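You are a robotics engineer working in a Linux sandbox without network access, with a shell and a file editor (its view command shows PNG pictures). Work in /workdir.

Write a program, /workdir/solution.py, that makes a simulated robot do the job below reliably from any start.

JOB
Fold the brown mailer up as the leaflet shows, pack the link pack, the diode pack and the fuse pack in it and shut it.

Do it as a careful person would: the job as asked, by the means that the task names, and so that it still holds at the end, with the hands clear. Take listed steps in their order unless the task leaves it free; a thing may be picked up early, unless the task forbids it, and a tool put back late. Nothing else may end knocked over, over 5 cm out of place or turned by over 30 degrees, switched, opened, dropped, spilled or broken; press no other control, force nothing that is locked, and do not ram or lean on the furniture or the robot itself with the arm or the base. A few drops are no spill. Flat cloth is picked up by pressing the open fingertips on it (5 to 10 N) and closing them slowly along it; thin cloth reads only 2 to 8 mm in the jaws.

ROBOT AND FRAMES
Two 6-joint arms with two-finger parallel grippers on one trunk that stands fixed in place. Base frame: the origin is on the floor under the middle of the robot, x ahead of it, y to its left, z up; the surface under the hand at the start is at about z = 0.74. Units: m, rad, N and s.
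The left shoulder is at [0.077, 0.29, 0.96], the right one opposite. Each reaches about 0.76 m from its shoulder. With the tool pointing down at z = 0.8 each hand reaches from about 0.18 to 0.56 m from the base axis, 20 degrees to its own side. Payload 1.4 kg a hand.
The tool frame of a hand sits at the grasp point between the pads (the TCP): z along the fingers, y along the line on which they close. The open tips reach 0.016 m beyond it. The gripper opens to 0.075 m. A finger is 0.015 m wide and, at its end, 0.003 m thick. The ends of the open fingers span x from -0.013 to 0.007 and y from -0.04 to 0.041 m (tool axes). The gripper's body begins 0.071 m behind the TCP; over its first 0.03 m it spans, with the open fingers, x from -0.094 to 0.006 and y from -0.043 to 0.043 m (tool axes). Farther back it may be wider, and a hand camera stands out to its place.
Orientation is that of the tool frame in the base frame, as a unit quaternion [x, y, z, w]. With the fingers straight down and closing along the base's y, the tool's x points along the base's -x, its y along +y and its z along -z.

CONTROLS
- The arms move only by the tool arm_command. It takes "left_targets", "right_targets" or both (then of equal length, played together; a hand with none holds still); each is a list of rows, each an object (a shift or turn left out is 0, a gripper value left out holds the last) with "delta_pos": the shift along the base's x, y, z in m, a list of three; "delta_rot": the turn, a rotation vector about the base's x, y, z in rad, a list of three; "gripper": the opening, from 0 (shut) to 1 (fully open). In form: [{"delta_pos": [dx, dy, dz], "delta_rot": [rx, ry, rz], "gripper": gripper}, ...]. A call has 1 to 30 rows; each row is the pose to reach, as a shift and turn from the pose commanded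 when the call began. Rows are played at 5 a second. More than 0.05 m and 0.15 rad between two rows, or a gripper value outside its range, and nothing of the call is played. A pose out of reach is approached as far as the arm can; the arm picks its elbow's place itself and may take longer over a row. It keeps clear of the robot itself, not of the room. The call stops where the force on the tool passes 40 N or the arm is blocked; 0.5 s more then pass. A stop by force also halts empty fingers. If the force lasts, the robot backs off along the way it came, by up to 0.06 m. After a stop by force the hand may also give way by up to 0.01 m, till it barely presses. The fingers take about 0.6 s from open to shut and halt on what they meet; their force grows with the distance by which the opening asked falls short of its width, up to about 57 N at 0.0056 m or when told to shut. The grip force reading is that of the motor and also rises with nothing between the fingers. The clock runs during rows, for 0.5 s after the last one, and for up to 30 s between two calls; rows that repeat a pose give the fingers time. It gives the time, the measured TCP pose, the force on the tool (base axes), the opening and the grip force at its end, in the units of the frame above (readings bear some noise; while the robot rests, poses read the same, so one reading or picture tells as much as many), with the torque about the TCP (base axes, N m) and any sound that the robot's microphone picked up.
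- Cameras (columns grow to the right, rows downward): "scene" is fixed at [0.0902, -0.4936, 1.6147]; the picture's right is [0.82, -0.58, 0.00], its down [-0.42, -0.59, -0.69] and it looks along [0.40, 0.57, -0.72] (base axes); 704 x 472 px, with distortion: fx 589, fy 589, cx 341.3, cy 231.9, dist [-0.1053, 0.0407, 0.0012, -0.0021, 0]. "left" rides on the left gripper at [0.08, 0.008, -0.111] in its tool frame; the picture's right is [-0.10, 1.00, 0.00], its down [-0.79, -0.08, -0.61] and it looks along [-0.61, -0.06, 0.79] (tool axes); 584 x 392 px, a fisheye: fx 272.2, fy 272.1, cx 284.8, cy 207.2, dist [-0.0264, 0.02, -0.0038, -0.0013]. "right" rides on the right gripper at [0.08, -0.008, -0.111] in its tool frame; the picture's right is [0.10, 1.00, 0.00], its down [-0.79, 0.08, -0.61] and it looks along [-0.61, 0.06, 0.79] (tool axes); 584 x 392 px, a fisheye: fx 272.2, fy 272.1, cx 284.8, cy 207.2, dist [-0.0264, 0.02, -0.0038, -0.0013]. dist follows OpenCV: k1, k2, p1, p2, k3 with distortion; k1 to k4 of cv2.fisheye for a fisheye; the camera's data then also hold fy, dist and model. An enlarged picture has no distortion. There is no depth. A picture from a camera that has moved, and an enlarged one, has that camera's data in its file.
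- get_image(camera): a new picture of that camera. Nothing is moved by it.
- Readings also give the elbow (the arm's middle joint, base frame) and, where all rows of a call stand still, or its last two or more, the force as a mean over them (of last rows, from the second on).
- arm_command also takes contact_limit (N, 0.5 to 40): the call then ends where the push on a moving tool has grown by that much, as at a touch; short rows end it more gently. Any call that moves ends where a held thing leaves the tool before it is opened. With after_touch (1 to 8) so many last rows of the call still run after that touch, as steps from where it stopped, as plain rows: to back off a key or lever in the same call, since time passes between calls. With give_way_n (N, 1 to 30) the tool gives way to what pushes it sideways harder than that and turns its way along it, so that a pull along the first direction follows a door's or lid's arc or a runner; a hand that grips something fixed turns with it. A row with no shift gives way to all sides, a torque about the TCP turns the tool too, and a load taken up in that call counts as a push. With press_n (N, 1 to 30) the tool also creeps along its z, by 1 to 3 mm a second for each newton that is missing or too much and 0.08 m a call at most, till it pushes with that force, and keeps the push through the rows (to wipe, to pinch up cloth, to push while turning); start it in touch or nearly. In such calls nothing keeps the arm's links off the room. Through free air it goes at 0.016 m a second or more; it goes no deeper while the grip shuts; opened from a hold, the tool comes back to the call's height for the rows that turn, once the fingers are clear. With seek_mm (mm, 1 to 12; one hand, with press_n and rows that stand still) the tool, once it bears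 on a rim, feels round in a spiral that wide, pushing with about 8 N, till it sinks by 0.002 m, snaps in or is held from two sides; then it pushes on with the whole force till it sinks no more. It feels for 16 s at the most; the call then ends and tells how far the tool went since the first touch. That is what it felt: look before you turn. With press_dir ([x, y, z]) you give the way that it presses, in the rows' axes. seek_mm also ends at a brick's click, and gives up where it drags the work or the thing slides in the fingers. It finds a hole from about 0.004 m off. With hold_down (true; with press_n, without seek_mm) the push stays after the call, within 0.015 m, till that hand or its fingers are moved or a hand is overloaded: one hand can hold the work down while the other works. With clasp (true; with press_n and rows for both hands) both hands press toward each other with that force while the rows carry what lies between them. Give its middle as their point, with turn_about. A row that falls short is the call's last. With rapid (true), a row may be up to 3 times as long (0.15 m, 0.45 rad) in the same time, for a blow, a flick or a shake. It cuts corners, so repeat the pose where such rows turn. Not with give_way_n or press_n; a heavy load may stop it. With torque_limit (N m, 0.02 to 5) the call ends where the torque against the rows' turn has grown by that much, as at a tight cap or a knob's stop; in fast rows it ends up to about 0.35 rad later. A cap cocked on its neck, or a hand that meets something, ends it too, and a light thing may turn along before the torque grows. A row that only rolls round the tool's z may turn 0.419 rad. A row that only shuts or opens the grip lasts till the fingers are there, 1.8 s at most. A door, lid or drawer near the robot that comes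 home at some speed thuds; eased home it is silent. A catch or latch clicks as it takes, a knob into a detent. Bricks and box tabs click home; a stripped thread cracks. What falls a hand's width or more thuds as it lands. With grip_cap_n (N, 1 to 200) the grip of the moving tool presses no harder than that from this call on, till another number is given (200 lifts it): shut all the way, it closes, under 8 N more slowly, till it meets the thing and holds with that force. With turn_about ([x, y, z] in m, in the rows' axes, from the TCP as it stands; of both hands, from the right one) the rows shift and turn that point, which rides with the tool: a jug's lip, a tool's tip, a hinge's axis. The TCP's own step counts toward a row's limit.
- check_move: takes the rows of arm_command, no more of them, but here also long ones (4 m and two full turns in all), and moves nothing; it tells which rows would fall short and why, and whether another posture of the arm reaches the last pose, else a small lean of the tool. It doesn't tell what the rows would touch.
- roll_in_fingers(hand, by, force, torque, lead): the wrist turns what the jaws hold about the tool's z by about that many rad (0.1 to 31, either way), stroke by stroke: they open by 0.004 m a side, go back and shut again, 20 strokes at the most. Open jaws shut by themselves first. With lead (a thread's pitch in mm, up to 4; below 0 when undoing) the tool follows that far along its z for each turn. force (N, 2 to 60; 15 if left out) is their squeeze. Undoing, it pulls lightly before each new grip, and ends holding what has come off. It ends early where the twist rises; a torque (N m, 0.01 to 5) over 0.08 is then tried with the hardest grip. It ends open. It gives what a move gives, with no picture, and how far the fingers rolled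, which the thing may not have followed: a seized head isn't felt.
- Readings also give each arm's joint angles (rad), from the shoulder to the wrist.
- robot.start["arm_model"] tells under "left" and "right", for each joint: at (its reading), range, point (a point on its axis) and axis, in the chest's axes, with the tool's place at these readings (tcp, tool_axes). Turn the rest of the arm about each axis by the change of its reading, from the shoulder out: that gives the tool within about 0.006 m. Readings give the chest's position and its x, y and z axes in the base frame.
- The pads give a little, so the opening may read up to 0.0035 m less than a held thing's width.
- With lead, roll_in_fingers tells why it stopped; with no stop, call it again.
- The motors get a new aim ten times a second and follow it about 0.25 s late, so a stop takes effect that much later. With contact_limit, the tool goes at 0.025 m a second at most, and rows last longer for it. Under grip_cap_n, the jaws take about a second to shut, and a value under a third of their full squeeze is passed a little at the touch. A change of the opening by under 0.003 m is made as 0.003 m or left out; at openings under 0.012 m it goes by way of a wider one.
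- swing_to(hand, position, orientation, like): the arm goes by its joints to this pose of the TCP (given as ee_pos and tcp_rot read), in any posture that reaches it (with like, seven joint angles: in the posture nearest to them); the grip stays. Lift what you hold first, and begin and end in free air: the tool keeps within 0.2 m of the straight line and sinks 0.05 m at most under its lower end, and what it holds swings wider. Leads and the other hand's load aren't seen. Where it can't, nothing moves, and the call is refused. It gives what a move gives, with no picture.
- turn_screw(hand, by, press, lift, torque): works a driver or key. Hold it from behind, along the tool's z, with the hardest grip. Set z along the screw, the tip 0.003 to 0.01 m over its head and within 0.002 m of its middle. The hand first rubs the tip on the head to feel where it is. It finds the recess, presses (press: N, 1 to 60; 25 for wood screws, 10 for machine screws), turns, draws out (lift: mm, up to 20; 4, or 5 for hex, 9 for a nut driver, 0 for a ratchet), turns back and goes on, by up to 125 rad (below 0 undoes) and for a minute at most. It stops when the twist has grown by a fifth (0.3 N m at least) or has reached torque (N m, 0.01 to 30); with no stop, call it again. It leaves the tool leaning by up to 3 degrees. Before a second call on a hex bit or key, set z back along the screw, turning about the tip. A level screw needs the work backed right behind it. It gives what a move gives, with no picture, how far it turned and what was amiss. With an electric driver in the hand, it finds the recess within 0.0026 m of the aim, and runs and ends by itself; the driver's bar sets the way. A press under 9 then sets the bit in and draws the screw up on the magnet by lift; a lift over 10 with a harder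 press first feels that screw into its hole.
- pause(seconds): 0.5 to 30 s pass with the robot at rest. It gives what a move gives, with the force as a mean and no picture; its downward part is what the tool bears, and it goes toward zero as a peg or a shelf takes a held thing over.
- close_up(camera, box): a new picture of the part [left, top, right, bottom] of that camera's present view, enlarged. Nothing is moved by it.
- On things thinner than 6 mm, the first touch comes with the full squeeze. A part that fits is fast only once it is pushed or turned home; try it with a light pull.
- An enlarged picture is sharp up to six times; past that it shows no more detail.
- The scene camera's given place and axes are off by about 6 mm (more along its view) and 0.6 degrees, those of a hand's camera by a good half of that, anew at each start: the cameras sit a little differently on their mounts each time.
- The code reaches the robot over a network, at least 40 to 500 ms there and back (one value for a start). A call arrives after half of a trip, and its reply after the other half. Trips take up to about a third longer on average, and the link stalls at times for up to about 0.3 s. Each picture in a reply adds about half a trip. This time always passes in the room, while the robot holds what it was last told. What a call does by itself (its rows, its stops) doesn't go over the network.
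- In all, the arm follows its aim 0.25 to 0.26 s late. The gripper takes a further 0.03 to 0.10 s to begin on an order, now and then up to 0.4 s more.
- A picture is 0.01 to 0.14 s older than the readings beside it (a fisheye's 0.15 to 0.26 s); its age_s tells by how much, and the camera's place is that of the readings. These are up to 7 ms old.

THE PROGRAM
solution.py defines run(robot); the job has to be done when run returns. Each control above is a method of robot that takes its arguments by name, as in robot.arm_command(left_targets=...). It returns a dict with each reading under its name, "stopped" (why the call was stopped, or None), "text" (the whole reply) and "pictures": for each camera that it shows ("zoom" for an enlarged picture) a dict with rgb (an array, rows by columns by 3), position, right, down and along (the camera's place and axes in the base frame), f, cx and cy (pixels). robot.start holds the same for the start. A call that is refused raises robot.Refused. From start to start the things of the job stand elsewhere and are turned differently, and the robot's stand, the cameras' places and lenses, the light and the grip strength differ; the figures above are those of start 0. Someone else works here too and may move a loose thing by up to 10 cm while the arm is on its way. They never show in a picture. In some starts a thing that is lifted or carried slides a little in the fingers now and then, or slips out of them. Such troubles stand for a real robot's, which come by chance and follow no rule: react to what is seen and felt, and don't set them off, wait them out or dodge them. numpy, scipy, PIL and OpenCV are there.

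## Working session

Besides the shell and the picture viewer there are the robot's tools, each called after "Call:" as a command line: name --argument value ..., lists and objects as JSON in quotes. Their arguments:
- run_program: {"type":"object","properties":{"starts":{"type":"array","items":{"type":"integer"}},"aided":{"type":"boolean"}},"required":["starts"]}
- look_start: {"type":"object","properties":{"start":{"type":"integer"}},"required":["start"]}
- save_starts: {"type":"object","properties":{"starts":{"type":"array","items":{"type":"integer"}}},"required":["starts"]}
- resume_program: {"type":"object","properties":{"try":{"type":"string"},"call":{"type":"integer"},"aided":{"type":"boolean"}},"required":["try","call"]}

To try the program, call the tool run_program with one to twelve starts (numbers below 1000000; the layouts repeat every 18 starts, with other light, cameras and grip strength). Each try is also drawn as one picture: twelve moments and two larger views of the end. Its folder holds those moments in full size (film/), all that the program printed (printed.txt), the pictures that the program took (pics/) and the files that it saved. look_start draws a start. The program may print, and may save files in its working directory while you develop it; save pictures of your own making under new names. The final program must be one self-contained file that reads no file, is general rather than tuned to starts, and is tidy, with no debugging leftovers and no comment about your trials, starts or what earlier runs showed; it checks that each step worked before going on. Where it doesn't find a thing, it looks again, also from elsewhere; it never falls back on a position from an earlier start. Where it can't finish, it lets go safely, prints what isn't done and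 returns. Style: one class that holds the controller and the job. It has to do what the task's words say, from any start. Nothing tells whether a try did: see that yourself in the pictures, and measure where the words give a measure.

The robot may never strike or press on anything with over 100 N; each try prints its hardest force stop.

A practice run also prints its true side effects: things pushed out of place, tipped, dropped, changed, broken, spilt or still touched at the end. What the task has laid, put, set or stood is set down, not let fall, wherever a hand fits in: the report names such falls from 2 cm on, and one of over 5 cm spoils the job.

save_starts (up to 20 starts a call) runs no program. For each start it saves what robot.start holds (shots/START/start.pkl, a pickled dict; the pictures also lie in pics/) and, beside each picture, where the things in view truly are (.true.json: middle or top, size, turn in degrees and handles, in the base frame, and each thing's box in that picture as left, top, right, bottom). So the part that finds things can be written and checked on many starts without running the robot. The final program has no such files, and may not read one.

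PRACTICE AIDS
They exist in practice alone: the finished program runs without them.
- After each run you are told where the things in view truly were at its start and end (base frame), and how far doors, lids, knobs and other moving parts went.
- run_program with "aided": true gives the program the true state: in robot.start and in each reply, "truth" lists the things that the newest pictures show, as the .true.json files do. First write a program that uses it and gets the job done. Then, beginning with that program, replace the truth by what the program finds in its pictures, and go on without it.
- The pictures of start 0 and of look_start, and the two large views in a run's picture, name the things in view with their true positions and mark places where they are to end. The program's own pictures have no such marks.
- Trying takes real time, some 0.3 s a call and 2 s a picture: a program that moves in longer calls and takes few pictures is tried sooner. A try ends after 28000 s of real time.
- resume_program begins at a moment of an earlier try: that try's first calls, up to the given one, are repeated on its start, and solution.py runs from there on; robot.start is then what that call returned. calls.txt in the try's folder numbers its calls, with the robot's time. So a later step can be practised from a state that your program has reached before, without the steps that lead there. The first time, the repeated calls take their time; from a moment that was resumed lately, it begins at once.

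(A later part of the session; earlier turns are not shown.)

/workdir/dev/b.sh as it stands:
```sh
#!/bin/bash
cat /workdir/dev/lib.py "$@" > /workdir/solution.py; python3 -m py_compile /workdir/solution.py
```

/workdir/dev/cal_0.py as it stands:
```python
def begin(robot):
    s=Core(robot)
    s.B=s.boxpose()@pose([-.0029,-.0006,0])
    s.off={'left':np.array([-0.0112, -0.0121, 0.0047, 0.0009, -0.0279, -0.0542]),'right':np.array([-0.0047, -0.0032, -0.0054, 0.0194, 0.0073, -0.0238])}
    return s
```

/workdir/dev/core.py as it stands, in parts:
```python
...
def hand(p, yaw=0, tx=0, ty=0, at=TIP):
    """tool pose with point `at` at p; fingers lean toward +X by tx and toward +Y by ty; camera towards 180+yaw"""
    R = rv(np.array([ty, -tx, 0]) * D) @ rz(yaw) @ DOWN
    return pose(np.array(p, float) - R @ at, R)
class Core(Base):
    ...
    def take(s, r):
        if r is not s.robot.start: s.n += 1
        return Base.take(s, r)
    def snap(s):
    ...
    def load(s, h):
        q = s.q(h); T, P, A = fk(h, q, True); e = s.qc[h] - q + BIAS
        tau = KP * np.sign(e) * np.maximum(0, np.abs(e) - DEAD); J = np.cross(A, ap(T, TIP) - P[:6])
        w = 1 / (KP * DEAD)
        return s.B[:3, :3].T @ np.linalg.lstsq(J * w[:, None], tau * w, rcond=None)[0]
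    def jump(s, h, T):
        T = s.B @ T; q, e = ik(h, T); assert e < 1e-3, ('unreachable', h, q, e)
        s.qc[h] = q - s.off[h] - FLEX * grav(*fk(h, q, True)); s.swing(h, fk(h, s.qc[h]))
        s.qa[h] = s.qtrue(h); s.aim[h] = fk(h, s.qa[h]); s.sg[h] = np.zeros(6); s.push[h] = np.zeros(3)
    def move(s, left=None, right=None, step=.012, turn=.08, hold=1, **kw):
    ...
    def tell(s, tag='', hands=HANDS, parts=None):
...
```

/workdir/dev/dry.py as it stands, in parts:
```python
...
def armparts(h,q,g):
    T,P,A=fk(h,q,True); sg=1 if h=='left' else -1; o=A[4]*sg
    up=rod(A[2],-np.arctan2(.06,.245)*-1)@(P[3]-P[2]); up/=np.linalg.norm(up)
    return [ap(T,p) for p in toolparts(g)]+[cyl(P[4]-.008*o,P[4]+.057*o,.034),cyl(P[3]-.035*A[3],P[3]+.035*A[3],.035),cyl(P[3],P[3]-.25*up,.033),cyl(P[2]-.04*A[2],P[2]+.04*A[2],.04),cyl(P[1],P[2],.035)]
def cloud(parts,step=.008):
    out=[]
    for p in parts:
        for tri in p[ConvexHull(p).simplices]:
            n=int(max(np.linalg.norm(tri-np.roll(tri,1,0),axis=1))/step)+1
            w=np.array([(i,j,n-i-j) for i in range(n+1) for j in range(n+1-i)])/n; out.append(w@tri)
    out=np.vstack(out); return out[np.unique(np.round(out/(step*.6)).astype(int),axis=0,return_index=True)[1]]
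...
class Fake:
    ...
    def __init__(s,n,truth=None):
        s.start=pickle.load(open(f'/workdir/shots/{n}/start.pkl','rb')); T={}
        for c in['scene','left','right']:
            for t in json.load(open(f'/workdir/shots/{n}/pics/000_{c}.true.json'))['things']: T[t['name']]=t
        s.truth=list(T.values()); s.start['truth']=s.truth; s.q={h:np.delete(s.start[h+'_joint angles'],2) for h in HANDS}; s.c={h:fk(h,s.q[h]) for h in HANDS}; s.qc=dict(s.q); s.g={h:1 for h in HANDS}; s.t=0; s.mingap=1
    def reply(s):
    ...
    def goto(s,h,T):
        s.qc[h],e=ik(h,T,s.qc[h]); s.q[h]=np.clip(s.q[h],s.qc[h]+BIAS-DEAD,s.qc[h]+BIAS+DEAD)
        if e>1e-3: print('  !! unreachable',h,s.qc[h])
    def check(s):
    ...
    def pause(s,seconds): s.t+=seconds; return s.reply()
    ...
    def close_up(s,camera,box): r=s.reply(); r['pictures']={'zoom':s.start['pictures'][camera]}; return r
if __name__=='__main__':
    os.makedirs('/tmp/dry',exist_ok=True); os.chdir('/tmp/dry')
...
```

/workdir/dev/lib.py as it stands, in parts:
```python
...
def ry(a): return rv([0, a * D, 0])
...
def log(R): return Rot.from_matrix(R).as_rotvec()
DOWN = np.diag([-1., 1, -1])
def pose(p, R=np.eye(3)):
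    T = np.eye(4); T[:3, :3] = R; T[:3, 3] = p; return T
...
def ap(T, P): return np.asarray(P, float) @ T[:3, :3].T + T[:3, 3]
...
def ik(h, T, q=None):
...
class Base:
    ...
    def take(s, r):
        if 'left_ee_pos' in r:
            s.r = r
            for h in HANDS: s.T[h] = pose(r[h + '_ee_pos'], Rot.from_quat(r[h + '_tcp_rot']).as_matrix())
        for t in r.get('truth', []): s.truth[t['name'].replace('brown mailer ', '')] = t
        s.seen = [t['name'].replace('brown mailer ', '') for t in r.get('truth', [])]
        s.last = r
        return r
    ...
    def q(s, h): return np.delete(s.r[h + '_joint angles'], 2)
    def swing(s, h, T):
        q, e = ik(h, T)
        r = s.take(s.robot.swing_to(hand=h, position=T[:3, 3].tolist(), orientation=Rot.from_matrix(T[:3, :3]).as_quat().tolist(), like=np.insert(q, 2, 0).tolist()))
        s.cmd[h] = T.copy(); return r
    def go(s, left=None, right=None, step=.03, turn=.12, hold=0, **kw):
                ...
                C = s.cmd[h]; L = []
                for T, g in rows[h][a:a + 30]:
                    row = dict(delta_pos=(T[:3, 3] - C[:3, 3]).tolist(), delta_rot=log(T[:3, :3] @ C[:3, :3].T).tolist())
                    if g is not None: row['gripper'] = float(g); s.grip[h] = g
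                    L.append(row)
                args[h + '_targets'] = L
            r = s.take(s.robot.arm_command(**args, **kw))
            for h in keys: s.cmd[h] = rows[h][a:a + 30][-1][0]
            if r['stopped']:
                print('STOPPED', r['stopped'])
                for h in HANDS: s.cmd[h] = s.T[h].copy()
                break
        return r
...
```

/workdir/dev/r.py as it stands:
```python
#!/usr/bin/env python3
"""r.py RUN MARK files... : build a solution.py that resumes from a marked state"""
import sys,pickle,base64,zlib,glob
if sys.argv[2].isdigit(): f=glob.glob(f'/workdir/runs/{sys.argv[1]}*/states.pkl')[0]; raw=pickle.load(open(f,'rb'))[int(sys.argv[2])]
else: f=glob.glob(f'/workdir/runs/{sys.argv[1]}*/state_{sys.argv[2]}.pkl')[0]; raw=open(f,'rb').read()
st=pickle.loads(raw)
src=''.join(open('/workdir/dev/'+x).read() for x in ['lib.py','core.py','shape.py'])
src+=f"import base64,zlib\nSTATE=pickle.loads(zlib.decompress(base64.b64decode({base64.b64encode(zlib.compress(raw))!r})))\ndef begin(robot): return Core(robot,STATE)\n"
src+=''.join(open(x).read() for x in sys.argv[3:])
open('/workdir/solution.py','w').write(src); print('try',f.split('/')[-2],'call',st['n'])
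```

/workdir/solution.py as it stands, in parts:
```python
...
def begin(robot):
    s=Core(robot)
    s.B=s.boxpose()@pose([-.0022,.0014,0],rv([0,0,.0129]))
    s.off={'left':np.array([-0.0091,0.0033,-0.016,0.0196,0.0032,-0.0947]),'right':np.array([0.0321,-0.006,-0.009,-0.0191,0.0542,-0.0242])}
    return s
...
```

Call:
run_program --starts '[4]' --aided true

```text
start 4: the program ran to its end; ended at 85 s after 36 calls; force stops 0; side effects: none; picture: runs/016_start4/film.png
truly, at the start (base frame, m): brown mailer middle [0.346, 0.033, 0.741], turned -117.0 degrees; link pack middle [0.377, -0.234, 0.748], turned -134.0 degrees; brown mailer inside top [0.349, 0.031, 0.743], turned -117.0 degrees; diode pack middle [0.509, -0.245, 0.748], turned 23.0 degrees; fuse pack middle [0.454, 0.343, 0.748], turned 64.0 degrees; brown mailer right outer wall middle [0.284, -0.088, 0.741], turned to -0.0 degrees (shut 90.0, open 0.0); brown mailer right wall top middle [0.267, -0.12, 0.741], turned to 0.0 degrees (shut 90.0, open 0.0); brown mailer right back ear middle [0.367, -0.118, 0.741], turned to 0.0 degrees (shut 90.0, open 0.0); brown mailer right inner wall middle [0.251, -0.152, 0.741], turned to 0.0 degrees (shut 90.0, open 0.0); brown mailer left front ear middle [0.324, 0.184, 0.741], turned to -0.0 degrees (shut 90.0, open 0.0); brown mailer right front ear middle [0.211, -0.039, 0.741], turned to -0.0 degrees (shut 90.0, open 0.0); brown mailer front wall middle [0.266, 0.073, 0.741], turned to 0.0 degrees (shut 90.0, open 0.0); brown mailer left outer wall middle [0.407, 0.154, 0.741], turned to -0.0 degrees (shut 90.0, open 0.0); brown mailer right lid wing middle [0.45, -0.151, 0.741], turned to 0.0 degrees (shut 90.0, open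 0.0); brown mailer back wall middle [0.425, -0.008, 0.741], turned to -0.0 degrees (shut 90.0, open 0.0); brown mailer left wall top middle [0.424, 0.186, 0.741], turned to 0.0 degrees (shut 90.0, open 0.0)
truly, at the end (base frame, m): brown mailer middle [0.348, 0.041, 0.742], turned -116.0 degrees; link pack middle [0.377, -0.234, 0.748], turned -134.0 degrees; brown mailer inside top [0.352, 0.039, 0.743], turned -116.0 degrees; diode pack middle [0.509, -0.245, 0.748], turned 23.0 degrees; fuse pack middle [0.454, 0.343, 0.748], turned 64.0 degrees; brown mailer front wall middle [0.277, 0.075, 0.764], turned to 44.8 degrees (shut 90.0, open 0.0); brown mailer right front ear middle [0.223, -0.038, 0.763], turned to 0.0 degrees (shut 90.0, open 0.0); brown mailer left front ear middle [0.332, 0.188, 0.763], turned to -0.0 degrees (shut 90.0, open 0.0); brown mailer right outer wall middle [0.29, -0.082, 0.742], turned to 0.7 degrees (shut 90.0, open 0.0); brown mailer right wall top middle [0.274, -0.114, 0.742], turned to -0.2 degrees (shut 90.0, open 0.0); brown mailer left inner wall middle [0.438, 0.228, 0.742], turned to 0.1 degrees (shut 90.0, open 0.0); brown mailer right inner wall middle [0.259, -0.146, 0.742], turned to -0.3 degrees (shut 90.0, open 0.0); brown mailer left wall top middle [0.423, 0.196, 0.742], turned to 0.1 degrees (shut 90.0, open 0.0); brown mailer left outer wall middle [0.407, 0.164, 0.742], turned to 0.0 degrees (shut 90.0, open 0.0); brown mailer back wall middle [0.429, 0.002, 0.741], turned to 0.0 degrees (shut 90.0, open 0.0); brown mailer right back ear middle [0.373, -0.11, 0.742], turned to 0.4 degrees (shut 90.0, open 0.0)
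truly, parts that move: brown mailer right outer wall turns from 90 (shut) to 0 (open) degrees: -0 at the start, -0 to 0.7 on the way, 0.7 at the end; brown mailer right wall top turns from 90 (shut) to 0 (open) degrees: 0 at the start, -0.2 to 0 on the way, -0.2 at the end; brown mailer right back ear turns from 90 (shut) to 0 (open) degrees: 0 at the start, 0 to 0.4 on the way, 0.4 at the end; brown mailer right inner wall turns from 90 (shut) to 0 (open) degrees: 0 at the start, -0.3 to 0 on the way, -0.3 at the end; brown mailer left front ear turns from 90 (shut) to 0 (open) degrees: -0 at the start, -0 to -0 on the way, -0 at the end; brown mailer right front ear turns from 90 (shut) to 0 (open) degrees: -0 at the start, -0 to -0 on the way, 0 at the end; brown mailer front wall turns from 90 (shut) to 0 (open) degrees: 0 at the start, 0 to 83.7 on the way, 44.8 at the end; brown mailer left outer wall turns from 90 (shut) to 0 (open) degrees: -0 at the start, -0 to 0.3 on the way, 0 at the end
#3 free r tip=[-88.7 -60.4 11.7] e=[1.8 -0.4 -1.2] F=[0.1 -0. -0. ] w=74.9,0.1 box=[2 -1],-1,t0
#5 shut r tip=[-90.4 -62.2 -0.4] e=[-2.4 -2.2 -1.5] F=[-0.3 -0.3 -22.6] w=69.4,11.5 box=[-1 -2],-1,t0
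#6 15 r tip=[-87.8 -61.7 8.7] e=[-1.3 -1.7 -3.5] F=[1.1 1.8 -9.3] w=68.8,6.5 box=[-1 -2],-1,t0 fw=16
#7 30 r tip=[-83.9 -61.5 16.7] e=[-1.3 -1.5 -4. ] F=[2.7 1.9 -12.5] w=66.2,9.7 box=[-1 -2],-1,t0 fw=33
#8 45 r tip=[-79.1 -61.3 21.9] e=[-3. -1.3 -5.2] F=[3.8 2. -15.1] w=60.8,12.6 box=[1 -2],-1,t0 fw=45
#9 52 r tip=[-76. -61.6 24.1] e=[-4.7 -1.6 -3.7] F=[4.2 2.3 -16.8] w=60.8,12.4 box=[1 -2],-1,t0 fw=53
#12 free r tip=[-91.2 -58.8 13. ] e=[-0.8 1.2 0. ] F=[0. -0.2 -1.6] w=74.6,0.0 box=[2 -1],-1,t0 fw=22
#14 w0.06 r tip=[-91.2 -59.8 1.8] e=[-8.2 0.2 -1.2] F=[0.8 0.8 -10.9] w=57.3,14.9 box=[-1 -1],-1,t0 fw=25
#15 w0.045 r tip=[-90.7 -60.2 2.6] e=[-15.2 -0.2 -0.4] F=[0.9 0.7 -12.6] w=56.3,22.6 box=[-1 -1],-1,t0 fw=27
#16 w0.03 r tip=[-89.6 -60.6 2.8] e=[-21.6 -0.6 -0.2] F=[1.5 0.6 -13.5] w=56.3,22.7 box=[-1 -1],-1,t0 fw=29
#17 w0.015 r tip=[-88.9 -60.9 3.5] e=[-28.4 -0.9 0.5] F=[2.6 0.8 -12.2] w=56.3,22.6 box=[-1 -1],-1,t0 fw=30
#18 w0.003 r tip=[-88.1 -59.9 4.5] e=[-33.6 0.1 1.5] F=[3.4 0.8 -12.5] w=56.3,22.6 box=[-1 -1],-1,t0 fw=32
#21 top90 r tip=[-48.8 -57.1 25.7] e=[7.7 2.9 4.2] F=[-0.7 -1.4 1.5] w=3.2,10.1 box=[12 -4],-2,t2 fw=84 bw=2
#23 rest r tip=[-59.7 -62.3 18.8] e=[2. -2.3 -2. ] F=[-0.5 -0.2 1.3] w=74.9,0.0 box=[14 -6],-1,t0 fw=46
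#25 top110 r tip=[-54.5 -58.7 23.1] e=[-4.8 1.3 2.8] F=[31.3 18.9 -171.2] w=2.2,54.6 box=[16 -6],-2,t0 fw=71
#27 rest r tip=[-72.7 -62.1 26.5] e=[-11.1 -2.1 5.7] F=[5.5 3.5 -21. ] w=74.9,0.1 box=[4 -7],-1,t0 fw=46
#29 top130 r tip=[-66.9 -58.1 37.2] e=[-23.3 1.9 20.4] F=[58.9 32. -260.5] w=2.2,55.2 box=[9 -7],-3,t1 fw=68 bw=1
#31 rest r tip=[-81.9 -46.5 93.7] e=[-20.2 13.5 72.9] F=[44.9 26.4 -93.4] w=74.2,0.0 box=[0 7],0,t0 row=1 fw=45
#33 top148 r tip=[-95.5 -45.5 88.9] e=[-56. 14.5 76.8] F=[139.2 47.3 -301.2] w=0.0,42.5 box=[0 7],0,t0 row=1 fw=45
#35 rest r tip=[-132.4 -33.6 156. ] e=[-74.2 26.4 134.5] F=[114.2 31.2 -127.7] w=74.9,0.0 box=[0 7],0,t0 row=1 fw=45
#36 wait r tip=[-132.5 -33.4 156.4] e=[-74.3 26.6 135. ] F=[114.1 31.3 -127.8] w=74.9,0.0 box=[0 7],0,t0 row=1 fw=45
```

```bash
cd /workdir && cat > dev/st.py <<'E'
import sys,glob
exec(open('/workdir/dev/lib.py').read()); exec(open('/workdir/dev/core.py').read())
S=pickle.load(open(glob.glob(f'/workdir/runs/{sys.argv[1]}*/states.pkl')[0],'rb'))
for n,raw in S.items():
    s=pickle.loads(raw)
    if not int(sys.argv[3])<=n<=int(sys.argv[4]): continue
    h=sys.argv[2]; q=np.delete(s['r'][h+'_joint angles'],2)
    print(n,s['r']['t'],np.round(q,2),np.round((s['qc'][h]-q)*1000).astype(int),s['r'][h+'_contact_force'])
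E
python3 dev/st.py 016 right 3 36; cat runs/016_start4/calls.txt | sed -n 19,28p
```

```text
3 4.1 [1.06 0.76 1.65 0.74 1.57 0.  ] [ -2  24   8  -9  18 -10] [-0.9, -0.2, 2.4]
4 6.9 [ 1.05  0.79  1.66  0.72  1.55 -0.  ] [   0  126   57 -124   11    3] [-0.4, -2.9, 28.4]
5 8.7 [ 1.05  0.79  1.66  0.72  1.55 -0.  ] [  -4  122   57 -124   10   -3] [-0.8, 0.5, 26.5]
6 10.3 [ 0.94  0.82  1.59  0.81  1.3  -0.13] [ -29  115   39 -125   31  -58] [-7.0, -0.9, 24.7]
7 11.9 [ 0.82  0.9   1.48  0.95  1.05 -0.28] [ -24  115   34 -181  125  -77] [-6.9, 0.5, 25.2]
8 14.1 [ 0.73  1.05  1.29  1.17  0.83 -0.47] [ -25  116   19 -253  186  -98] [-6.5, -0.2, 25.6]
9 15.3 [ 0.69  1.16  1.15  1.33  0.73 -0.59] [ -26  114   19 -306  203  -99] [-7.7, -1.2, 26.1]
10 16.9 [ 0.68  1.16  1.15  1.34  0.71 -0.59] [ -24  114   23 -322  225  -99] [-4.0, 2.5, 26.5]
11 19.0 [ 0.69  1.13  1.17  1.34  0.7  -0.58] [  2 -39  24 -21  -8  13] [4.9, 2.4, -3.1]
12 22.4 [1.07 0.76 1.64 0.75 1.57 0.  ] [  5  -7  20 -19  16  17] [2.2, 3.0, 0.3]
13 25.2 [1.06 0.79 1.66 0.72 1.56 0.01] [  10  126   60 -126    6   19] [1.5, -2.8, 27.4]
14 26.7 [ 1.04  0.79  1.65  0.73  1.52 -0.02] [-29  81  34 -92 -26 -28] [-4.3, 0.4, 19.5]
15 28.4 [ 1.02  0.79  1.64  0.74  1.49 -0.04] [-30 105  36 -99   5 -29] [-6.1, 0.3, 22.7]
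16 29.9 [ 1.01  0.8   1.63  0.74  1.47 -0.05] [ -37  122   39 -106   22  -34] [-7.9, 2.0, 26.2]
17 31.1 [ 1.    0.8   1.63  0.75  1.44 -0.06] [ -43  125   36 -109   43  -40] [-8.4, 1.5, 28.4]
18 32.3 [ 0.99  0.8   1.62  0.76  1.42 -0.08] [ -46  124   41 -114   66  -40] [-10.6, 0.7, 26.0]
19 34.9 [ 0.93  0.51  2.06  0.27  1.48 -0.13] [ -3 -12  14 -27 -24   1] [3.3, 2.4, 0.3]
20 36.3 [ 0.93  0.5   2.04  0.28  1.48 -0.13] [  0 -26  -9  19 -29   3] [-0.5, 0.7, -3.2]
21 38.8 [ 0.93  0.5   2.05  0.29  1.49 -0.13] [  0  17  17  48 -29   3] [0.7, 2.0, 1.9]
22 41.2 [ 1.09  0.51  2.08  0.23  1.77 -0.06] [10 28 11 -5 13 21] [0.4, -0.6, 3.7]
23 43.0 [ 1.09  0.52  2.09  0.23  1.77 -0.05] [10 24  2 -4 12 16] [0.9, 0.4, 2.3]
24 44.8 [ 1.09  0.51  2.09  0.22  1.82 -0.06] [  8  28   6   0 -34  23] [0.2, -0.4, 5.8]
25 46.0 [ 1.09  0.52  2.09  0.22  1.82 -0.06] [-351  157 -139  207 -675 -179] [-0.1, -0.6, 12.0]
26 47.6 [ 1.15  0.5   2.09  0.24  1.85 -0.  ] [-48  37   4 -19 -62 -32] [2.5, 4.6, -2.1]
27 49.6 [1.15 0.5  2.09 0.25 1.85 0.01] [-49  38   4 -25 -62 -42] [2.6, 2.7, -2.5]
28 51.4 [1.15 0.48 2.09 0.26 1.88 0.  ] [-49  63   4 -30 -96 -35] [1.2, 0.3, 0.0]
29 52.3 [1.15 0.48 2.09 0.26 1.88 0.  ] [ -557   394  -350   345 -1024  -388] [1.2, 0.9, -0.9]
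30 54.7 [1.35 0.46 1.99 0.41 2.18 0.14] [-252   78  105 -185 -395 -171] [-0.7, -5.5, -0.7]
31 56.5 [1.33 0.46 1.98 0.42 2.26 0.13] [-234   78  116 -197 -480 -166] [3.1, -4.7, 1.8]
32 58.3 [1.35 0.46 1.98 0.42 2.23 0.14] [-254   78  116 -197 -442 -178] [-0.2, -4.6, 1.9]
33 59.1 [1.35 0.46 1.98 0.42 2.23 0.14] [ -852   673  -532   471 -1604  -752] [0.2, -4.9, 2.0]
34 62.6 [1.57 0.78 1.46 1.17 2.74 0.59] [ -575  -316   616  -921 -1159  -668] [3.7, -7.4, 2.4]
35 64.8 [1.57 0.78 1.46 1.18 2.74 0.6 ] [ -573  -316   618  -924 -1159  -671] [1.0, -0.8, 0.1]
36 85.4 [1.57 0.78 1.46 1.18 2.74 0.6 ] [ -573  -316   620  -926 -1159  -671] [0.2, -0.8, 1.0]
19 34.9 s arm_command
20 36.3 s arm_command
21 38.8 s arm_command
22 41.2 s arm_command
23 43.0 s arm_command
24 44.8 s arm_command
25 46.0 s arm_command
26 47.6 s arm_command
27 49.6 s arm_command
28 51.4 s arm_command
```

View /workdir/runs/016_start4/film.png

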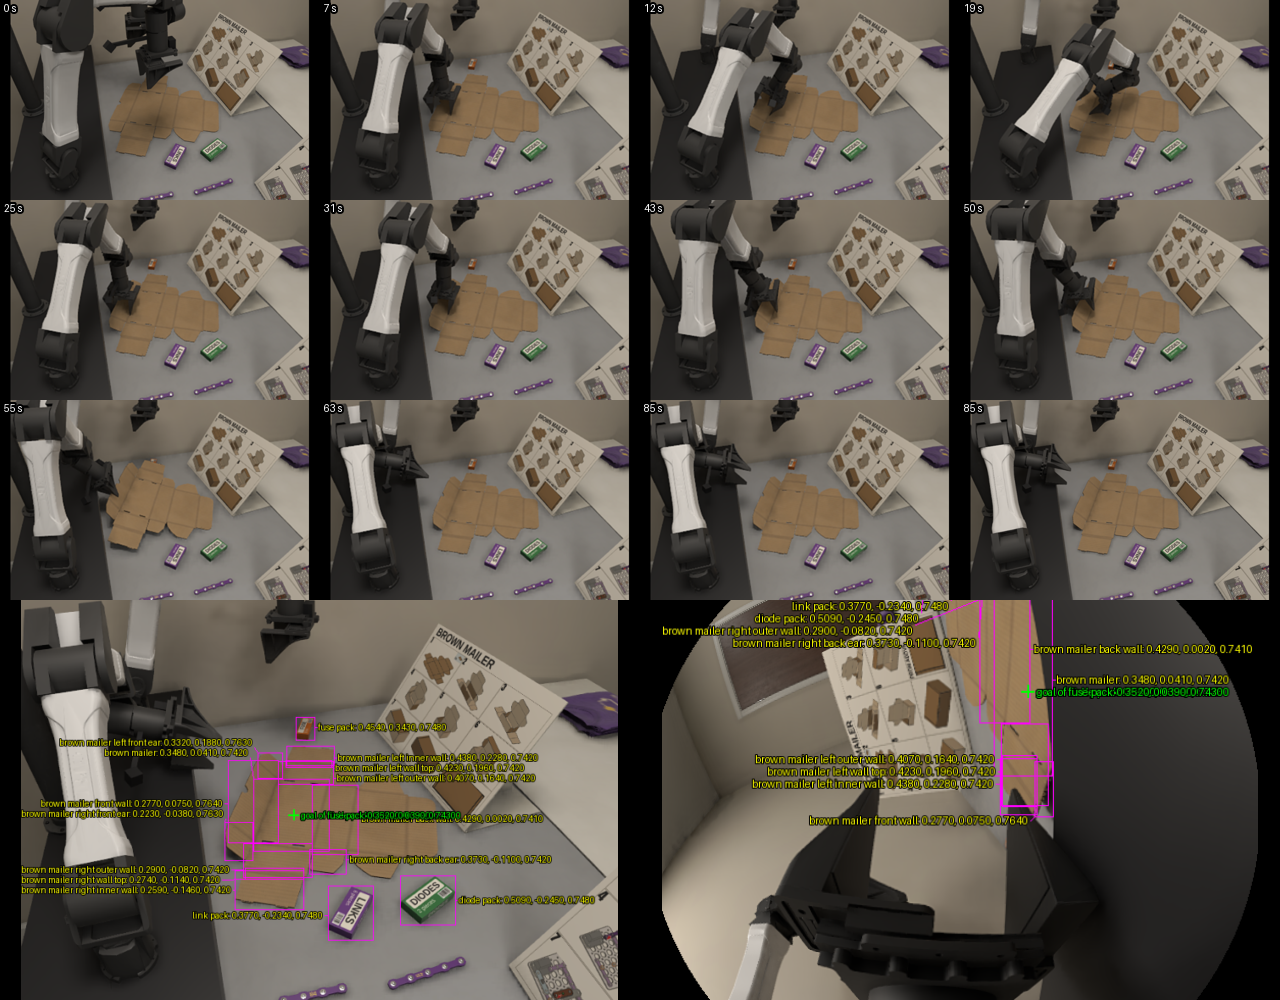

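```bash
cd /workdir && python3 - <<'E'
s=open('dev/core.py').read()
s=s.replace("        if r is not s.robot.start: s.n += 1\n","        if r is not s.robot.start: s.n += 1; open('text.txt', 'a').write(f'=== {s.n} {r.get(\"stopped\")}\\n' + r.get('text', '') + '\\n')\n")
open('dev/core.py','w').write(s)
E
cat > dev/e12.py <<'E'
def main(robot):
    s=begin(robot); Y=-.06
    G=lambda a,h=.012:pose([-.0565,Y,.0015],ry(a-90))@hand([0,0,h],90,0,18)
    r=s.move(right=[(G(a,.02),0,[0,0,-10]) for a in np.linspace(75,110,4)],hold=3); s.tell(f'top',['right']); print(r['text'][:1500]); print(r.keys())
E
dev/r.py 016 24 dev/e12.py
```

```text
try 016_start4 call 24
```

Call:
resume_program --try "016_start4" --call 24 --aided true

```text
start 4: the program ran to its end; ended at 46 s after 1 calls; force stops 0; side effects: mailer front is still touched; picture: runs/017_start4/film.png
truly, at the start (base frame, m): brown mailer middle [0.346, 0.033, 0.741], turned -117.0 degrees; link pack middle [0.377, -0.234, 0.748], turned -134.0 degrees; brown mailer inside top [0.349, 0.031, 0.743], turned -117.0 degrees; diode pack middle [0.509, -0.245, 0.748], turned 23.0 degrees; fuse pack middle [0.454, 0.343, 0.748], turned 64.0 degrees; brown mailer right outer wall middle [0.284, -0.088, 0.741], turned to -0.0 degrees (shut 90.0, open 0.0); brown mailer right wall top middle [0.267, -0.12, 0.741], turned to 0.0 degrees (shut 90.0, open 0.0); brown mailer right back ear middle [0.367, -0.118, 0.741], turned to 0.0 degrees (shut 90.0, open 0.0); brown mailer right inner wall middle [0.251, -0.152, 0.741], turned to 0.0 degrees (shut 90.0, open 0.0); brown mailer left front ear middle [0.324, 0.184, 0.741], turned to -0.0 degrees (shut 90.0, open 0.0); brown mailer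 right front ear middle [0.211, -0.039, 0.741], turned to -0.0 degrees (shut 90.0, open 0.0); brown mailer front wall middle [0.266, 0.073, 0.741], turned to 0.0 degrees (shut 90.0, open 0.0); brown mailer left outer wall middle [0.407, 0.154, 0.741], turned to -0.0 degrees (shut 90.0, open 0.0); brown mailer right lid wing middle [0.45, -0.151, 0.741], turned to 0.0 degrees (shut 90.0, open 0.0); brown mailer back wall middle [0.425, -0.008, 0.741], turned to -0.0 degrees (shut 90.0, open 0.0); brown mailer left wall top middle [0.424, 0.186, 0.741], turned to 0.0 degrees (shut 90.0, open 0.0)
truly, at the end (base frame, m): brown mailer middle [0.357, 0.023, 0.741], turned -118.0 degrees; link pack middle [0.377, -0.234, 0.748], turned -134.0 degrees; brown mailer inside top [0.361, 0.021, 0.743], turned -118.0 degrees; diode pack middle [0.509, -0.245, 0.748], turned 23.0 degrees; fuse pack middle [0.454, 0.343, 0.748], turned 64.0 degrees; brown mailer front wall middle [0.298, 0.055, 0.772], turned to 71.0 degrees (shut 90.0, open 0.0); brown mailer right front ear middle [0.24, -0.056, 0.771], turned to 0.0 degrees (shut 90.0, open 0.0); brown mailer right outer wall middle [0.293, -0.097, 0.742], turned to 0.1 degrees (shut 90.0, open 0.0); brown mailer right wall top middle [0.276, -0.128, 0.742], turned to -0.1 degrees (shut 90.0, open 0.0); brown mailer right inner wall middle [0.26, -0.16, 0.742], turned to -0.1 degrees (shut 90.0, open 0.0); brown mailer back wall middle [0.436, -0.019, 0.742], turned to -0.0 degrees (shut 90.0, open 0.0); brown mailer right back ear middle [0.376, -0.129, 0.742], turned to 0.4 degrees (shut 90.0, open 0.0); brown mailer left front ear middle [0.358, 0.165, 0.771], turned to -0.0 degrees (shut 90.0, open 0.0); brown mailer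 left outer wall middle [0.422, 0.143, 0.742], turned to 0.2 degrees (shut 90.0, open 0.0); brown mailer left wall top middle [0.438, 0.175, 0.742], turned to -0.0 degrees (shut 90.0, open 0.0); brown mailer left back ear middle [0.494, 0.092, 0.742], turned to 0.1 degrees (shut 90.0, open 0.0)
truly, parts that move: brown mailer right outer wall turns from 90 (shut) to 0 (open) degrees: -0 at the start, -0 to 0.4 on the way, 0.1 at the end; brown mailer right wall top turns from 90 (shut) to 0 (open) degrees: 0 at the start, -0.1 to 0 on the way, -0.1 at the end; brown mailer right back ear turns from 90 (shut) to 0 (open) degrees: 0 at the start, 0 to 0.4 on the way, 0.4 at the end; brown mailer right inner wall turns from 90 (shut) to 0 (open) degrees: 0 at the start, -0.1 to 0 on the way, -0.1 at the end; brown mailer left front ear turns from 90 (shut) to 0 (open) degrees: -0 at the start, -0 to -0 on the way, -0 at the end; brown mailer right front ear turns from 90 (shut) to 0 (open) degrees: -0 at the start, -0 to -0 on the way, 0 at the end; brown mailer front wall turns from 90 (shut) to 0 (open) degrees: 0 at the start, 0 to 83.7 on the way, 71 at the end; brown mailer left outer wall turns from 90 (shut) to 0 (open) degrees: -0 at the start, -0 to 0.3 on the way, 0.2 at the end
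#25 top r tip=[-54.5 -58.7 23.1] e=[-4.8 1.3 2.8] F=[31.3 18.9 -171.2] w=2.2,54.7 box=[16 -6],-2,t0 fw=71
t: 46.0
left_ee_pos: [0.3745, 0.3153, 0.9803]
left_tcp_rot: [0.18, 0.984, 0.003, 0.011]
left_contact_force: [-1.0, -0.5, 1.7]
left_wrist_torque: [0.0, 0.05, 0.09]
left_grip_width: 0.0749
left_finger_force: 0.0
left_joint angles: [0.002, 0.3, 0.0, 1.475, 1.344, 1.574, -0.36]
left_elbow: [0.1579, 0.3002, 1.212]
right_ee_pos: [0.2633, -0.0022, 0.7739]
right_tcp_rot: [-0.516, 0.834, -0.029, 0.195]
right_contact_force: [1.3, -0.1, 11.3]
right_wrist_torque: [-0.24, -0.11, -0.05]
right_grip_width: 0.0022
right_finger_force: 54.7
right_joint angles: [1.091, 0.515, 0.0, 2.087, 0.225, 1.817, -0.058]
right_elbow: [0.1291, -0.167, 1.1899]
right hand out of reach, approached as far as the arm can: row 3 (row 3: the arm would meet the robot's body; short by 0.007 m and 0.017 rad)
right joints allow a turn about the tool's z of: [0.0, -0.524]
chest position: [-0.0, -0.0001, 0.96]
chest axes: [[1.0, 0.0, 0.0001], [0.0, 1.0, 0.0], [-0.0001, 0.0, 1.0]]
dict_keys(['stopped', 'text', 't', 'left_ee_pos', 'left_tcp_rot', 'left_contact_force', 'left_wrist_torque', 'left_grip_width', 'left_finger_force', 'left_joint angles', 'left_elbow', 'right_ee_pos', 'right_tcp_rot', 'right_contact_force', 'right_wrist_torque', 'right_grip_width', 'right_finger_force', 'right_joint angles', 'right_elbow', 'right hand out of reach, approached as far as the arm can', "right joints allow a turn about the tool's z of", 'chest position', 'chest axes', 'truth', 'pictures'])
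```

```bash
cd /workdir && cat > dev/e13.py <<'E'
def main(robot):
    s=begin(robot); rng=np.random.default_rng(1); out=[]
    s.jump('left',hand([-.05,.27,.24],0,0,0))
    home=pose([.38,-.2,.9],DOWN); s.swing('right',home)
    n=0
    while n<150:
        T=hand([rng.uniform(.33,.4),rng.uniform(-.25,.05),rng.uniform(.745,.83)],rng.uniform(-50,130),rng.uniform(-15,60),rng.uniform(-30,50))
        if ik('right',T)[1]>-.1: continue
        xs=np.arange(0,.26,.009); L=[pose([-x,0,0])@T for x in xs]; L=[t for t in L if ik('right',t)[1]<-.02]
        if len(L)<8: continue
        n+=1
        r=robot.check_move(right_targets=[dict(delta_pos=(t[:3,3]-home[:3,3]).tolist(),delta_rot=log(t[:3,:3]@home[:3,:3].T).tolist()) for t in L])
        out.append((L,r['text']))
    pickle.dump(out,open('probe.pkl','wb')); print(out[0][1][:900])
E
dev/b.sh dev/core.py dev/shape.py dev/cal_0.py dev/e13.py
```

```text
(no output)
```

Call:
run_program --starts '[0]' --aided true

```text
start 0: the program ran to its end; ended at 36 s after 152 calls; force stops 0; side effects: none; picture: runs/018_start0/film.png
truly, at the start (base frame, m): brown mailer middle [0.42, 0.045, 0.741], turned -96.0 degrees; link pack middle [0.505, -0.244, 0.748], turned 4.0 degrees; brown mailer inside top [0.424, 0.045, 0.743], turned -96.0 degrees; diode pack middle [0.607, -0.185, 0.748], turned 57.0 degrees; fuse pack middle [0.552, 0.317, 0.748], turned -154.0 degrees; brown mailer left front ear middle [0.346, 0.178, 0.741], turned to -0.0 degrees (shut 90.0, open 0.0); brown mailer front wall middle [0.332, 0.054, 0.741], turned to 0.0 degrees (shut 90.0, open 0.0); brown mailer left outer wall middle [0.434, 0.181, 0.741], turned to -0.0 degrees (shut 90.0, open 0.0); brown mailer left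 wall top middle [0.438, 0.216, 0.741], turned to 0.0 degrees (shut 90.0, open 0.0); brown mailer left inner wall middle [0.441, 0.251, 0.741], turned to 0.0 degrees (shut 90.0, open 0.0); brown mailer right front ear middle [0.321, -0.07, 0.741], turned to -0.0 degrees (shut 90.0, open 0.0); two-stud strip middle [0.36, -0.405, 0.745], turned -5.0 degrees; brown mailer left back ear middle [0.52, 0.161, 0.741], turned to 0.0 degrees (shut 90.0, open 0.0); brown mailer back wall middle [0.509, 0.036, 0.741], turned to -0.0 degrees (shut 90.0, open 0.0); brown mailer right outer wall middle [0.407, -0.09, 0.741], turned to -0.0 degrees (shut 90.0, open 0.0); three-stud strip middle [0.4, -0.35, 0.745], turned 1.0 degrees
truly, at the end (base frame, m): brown mailer middle [0.42, 0.045, 0.741], turned -96.0 degrees; link pack middle [0.505, -0.244, 0.748], turned 4.0 degrees; brown mailer inside top [0.424, 0.045, 0.743], turned -96.0 degrees; diode pack middle [0.607, -0.185, 0.748], turned 57.0 degrees; fuse pack middle [0.552, 0.317, 0.748], turned -154.0 degrees; brown mailer right inner wall middle [0.399, -0.161, 0.741], turned to 0.0 degrees (shut 90.0, open 0.0); brown mailer right wall top middle [0.403, -0.126, 0.741], turned to 0.0 degrees (shut 90.0, open 0.0); four-stud strip middle [0.38, -0.3, 0.745], turned -3.0 degrees; brown mailer right outer wall middle [0.407, -0.09, 0.741], turned to -0.0 degrees (shut 90.0, open 0.0); brown mailer right front ear middle [0.321, -0.07, 0.741], turned to -0.0 degrees (shut 90.0, open 0.0); three-stud strip middle [0.4, -0.35, 0.745], turned 1.0 degrees; brown mailer right back ear middle [0.495, -0.088, 0.741], turned to 0.0 degrees (shut 90.0, open 0.0); two-stud strip middle [0.36, -0.405, 0.745], turned -5.0 degrees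; five-stud strip middle [0.55, -0.315, 0.745], turned 2.0 degrees; orange riser middle [0.45, -0.4, 0.745], turned -86.0 degrees; brown mailer left inner wall middle [0.441, 0.251, 0.741], turned to 0.0 degrees (shut 90.0, open 0.0)
truly, parts that move: brown mailer left front ear turns from 90 (shut) to 0 (open) degrees: -0 at the start, -0 to -0 on the way, -0 at the end; brown mailer front wall turns from 90 (shut) to 0 (open) degrees: 0 at the start, 0 to 0 on the way, 0 at the end; brown mailer left outer wall turns from 90 (shut) to 0 (open) degrees: -0 at the start, -0 to -0 on the way, -0 at the end; brown mailer left wall top turns from 90 (shut) to 0 (open) degrees: 0 at the start, 0 to 0 on the way, 0 at the end; brown mailer left inner wall turns from 90 (shut) to 0 (open) degrees: 0 at the start, 0 to 0 on the way, 0 at the end; brown mailer right front ear turns from 90 (shut) to 0 (open) degrees: -0 at the start, -0 to -0 on the way, -0 at the end; brown mailer left back ear turns from 90 (shut) to 0 (open) degrees: 0 at the start, 0 to 0 on the way, 0 at the end; brown mailer back wall turns from 90 (shut) to 0 (open) degrees: -0 at the start, -0 to -0 on the way, -0 at the end
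right hand would fall short: row 12, 13, 14, 15, 16, 17, 18, 19, 20, 21, 22, 23, 24, 25, 26, 27, 28, 29 (row 12: the arm would meet the robot's body; short by 0.01 m and 0.0 rad; no clear posture reaches the last pose from here)
```

```bash
cd /workdir && python3 - <<'E'
import sys,re; sys.argv=['x']
exec(open('dev/dry.py').read().split("if __name__")[0])
P=pickle.load(open('runs/018_start0/probe.pkl','rb'))
from collections import Counter
print(Counter(re.sub(r'[\d.]+','',re.search(r'\(row.*?;',t).group(0)) if '(row' in t else t[:40] for L,t in P))
rows=[]
for L,t in P:
    m=re.search(r"\(row (\d+): the arm would meet the robot's body; short by ([\d.]+) m",t)
    if not m: continue
    k=int(m.group(1))-1
    if k==0: continue
    T=pose([float(m.group(2))*.7,0,0])@L[k]; q,_=ik('right',T); parts=armparts('right',q,1)
    names=['f']*8+['body','crank','motor','stalk','cam','j5','j4','fore','elbow','upper']
    best=[]
    for nme,p in zip(names,parts):
        if nme in('upper','elbow'): continue
        c=cloud([p],.01); d=np.hypot(np.maximum(c[:,0]-.155,0),np.maximum(c[:,2]-.893,0)); i=d.argmin(); best.append((d[i],nme,c[i]))
    b=min(best,key=lambda x:x[0]); rows.append((b[1],round(b[0],3),np.round(b[2],3),round(q[2],2)))
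for r in sorted(rows,key=lambda r:(r[0],r[2][2]))[::3]: print(*r)
E
```

```text
Counter({"(row : the arm would meet the robot's body;": 147, 'every row is in reach': 2, '(row : joint  at its end ( is at the shoulder);': 1})
body 0.0 [ 0.153 -0.006  0.891] 2.06
cam 0.0 [ 0.151 -0.115  0.799] 2.71
cam 0.004 [ 0.159 -0.069  0.809] 2.76
cam 0.0 [ 0.151 -0.155  0.827] 2.64
cam 0.0 [ 0.152 -0.124  0.836] 2.21
cam 0.0 [0.153 0.033 0.842] 1.78
cam 0.0 [ 0.153 -0.287  0.848] 3.02
cam 0.0 [ 0.147 -0.051  0.85 ] 1.81
cam 0.0 [ 0.151 -0.353  0.86 ] 2.62
cam 0.0 [ 0.147 -0.194  0.862] 2.42
cam 0.0 [ 0.132 -0.078  0.865] 1.82
cam 0.0 [ 0.137 -0.1    0.866] 2.24
cam 0.0 [ 0.151 -0.251  0.869] 2.7
cam 0.0 [ 0.134 -0.281  0.871] 2.83
cam 0.0 [ 0.147 -0.162  0.875] 2.96
cam 0.0 [ 0.148 -0.199  0.881] 2.27
cam 0.0 [ 0.136 -0.122  0.89 ] 1.91
cam 0.0 [ 0.142 -0.114  0.892] 2.39
cam 0.0 [ 0.155 -0.049  0.893] 1.6
cam 0.002 [ 0.064 -0.156  0.895] 2.82
f 0.004 [ 0.159 -0.115  0.767] 2.49
f 0.005 [0.16  0.05  0.799] 1.93
f 0.005 [ 0.16 -0.03  0.81] 1.91
f 0.008 [ 0.163 -0.06   0.817] 1.87
f 0.006 [ 0.161 -0.015  0.824] 2.07
f 0.006 [ 0.161 -0.127  0.827] 2.16
f 0.008 [0.163 0.067 0.833] 1.8
f 0.006 [ 0.161 -0.005  0.843] 1.96
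f 0.007 [ 0.162 -0.045  0.858] 2.06
f 0.006 [ 0.161 -0.194  0.865] 2.57
f 0.0 [ 0.154 -0.054  0.866] 2.15
f 0.006 [ 0.161 -0.017  0.868] 1.96
f 0.0 [ 0.154 -0.175  0.871] 2.71
f 0.0 [ 0.147 -0.171  0.876] 2.31
f 0.0 [ 0.152 -0.051  0.877] 2.48
f 0.001 [ 0.156 -0.122  0.879] 2.46
f 0.0 [ 0.147 -0.032  0.887] 2.53
f 0.0 [ 0.153 -0.077  0.89 ] 1.91
j4 0.0 [ 0.14  -0.108  0.89 ] 2.47
motor 0.0 [0.153 0.096 0.862] 1.47
motor 0.0 [ 0.14  -0.148  0.872] 2.88
motor 0.0 [ 0.141 -0.136  0.879] 2.79
motor 0.0 [0.121 0.008 0.891] 2.11
motor 0.0 [ 0.146 -0.048  0.892] 2.57
motor 0.0 [ 0.127 -0.07   0.893] 2.44
stalk 0.0 [ 0.147 -0.111  0.779] 2.71
stalk 0.0 [ 0.095 -0.139  0.884] 2.8
stalk 0.0 [ 0.141 -0.257  0.889] 2.84
stalk 0.0 [ 0.119 -0.324  0.892] 2.6
```

```bash
cd /workdir
python3 - <<'E'
s=open('dev/dry.py').read()
s=s.replace("        if e>1e-3: print('  !! unreachable',h,s.qc[h])","""        if e>-.02: print('  !! unreachable',h,s.qc[h])
        c=np.vstack(armparts(h,s.qc[h],s.g[h])[:-2]); d=np.maximum(c[:,0]-.16,c[:,2]-.87).min()
        if d<.005 and s.t-s.warned>2: s.warned=s.t; print(f'  !! deck {h} {d*1000:.0f} t={s.t:.1f}')""")
s=s.replace("s.t=0; s.mingap=1","s.t=0; s.warned=-9")
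open('dev/dry.py','w').write(s)
s=open('dev/lib.py').read()
s=s.replace("            if r['stopped']:\n","            if any('out of reach' in k for k in r): r['stopped'] = 'SHORT ' + str([v for k, v in r.items() if 'out of reach' in k])\n            if r['stopped']:\n")
open('dev/lib.py','w').write(s)
E
cat > dev/e12.py <<'E'
def main(robot):
    s=begin(robot); Y=-.045
    s.B=s.B@pose([.012,-.005,0])
    G=lambda a,h=.02,ty=8:pose([-.0565,Y,.0015],ry(a-90))@hand([0,0,h],90,0,ty)
    def grab(cur):
        s.move(right=(G(cur),1),hold=1); s.move(right=(G(cur),0),hold=4,grip_cap_n=200)
    def free(top):
        cur=max(78,.64*top-9.5)
        s.move(right=[(G(a),0,[0,0,0]) for a in np.linspace(top,cur,4)],hold=0)
        s.move(right=(G(cur),1),hold=3); s.tell(f'rest',['right']); return cur
    cur=78
    for top in [110,135]:
        grab(cur)
        s.move(right=[(G(a),0,[0,0,-10]) for a in np.linspace(cur,top,4)],hold=3); s.tell(f'top{top}',['right']); print(s.r['right_wrist_torque'])
        cur=free(top)
    grab(cur)
    s.move(right=[(G(a),0,[0,0,-10]) for a in np.linspace(cur,135,4)],hold=3); s.tell(f'again',['right'])
    L=lambda a,h=.052,d=0:hand(ap(pose([-.0565,0,.0015],ry(a-90)),[-.002-d,.088,h]),-90,0,-30)
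    s.jump('left',L(135,d=.05)); s.move(left=[(L(135,d=.02),0)]*3+[(L(135),0,[0,0,-8])],hold=2); s.tell('left on',['left'])
    s.move(right=(G(135),.3,[0,0,0]),hold=2); s.move(right=[(G(135,.09),.3),(hand([-.03,-.12,.14],90,0,10),1)],hold=0); s.tell('alone',['left'])
    for a in [145,155]: s.move(left=(L(a),0,[0,0,-10]),step=.004,hold=2); s.tell(f'press{a}',['left']); print(s.r['left_contact_force'])
    s.move(left=[(L(a),0,[0,0,0]) for a in [150,135,120,105,90,75]],step=.006,hold=2); s.tell(f'rest',['left'])
    s.take(robot.pause(seconds=15)); s.tell('wait',['left'])
E
dev/r.py 016 23 dev/e12.py && python3 dev/dry.py 4
```

```text
try 016_start4 call 23
[0, 0, 0]
[0, 0, 0]
[0, 0, 0]
[0, 0, 0]
dry ok, t= 68
```

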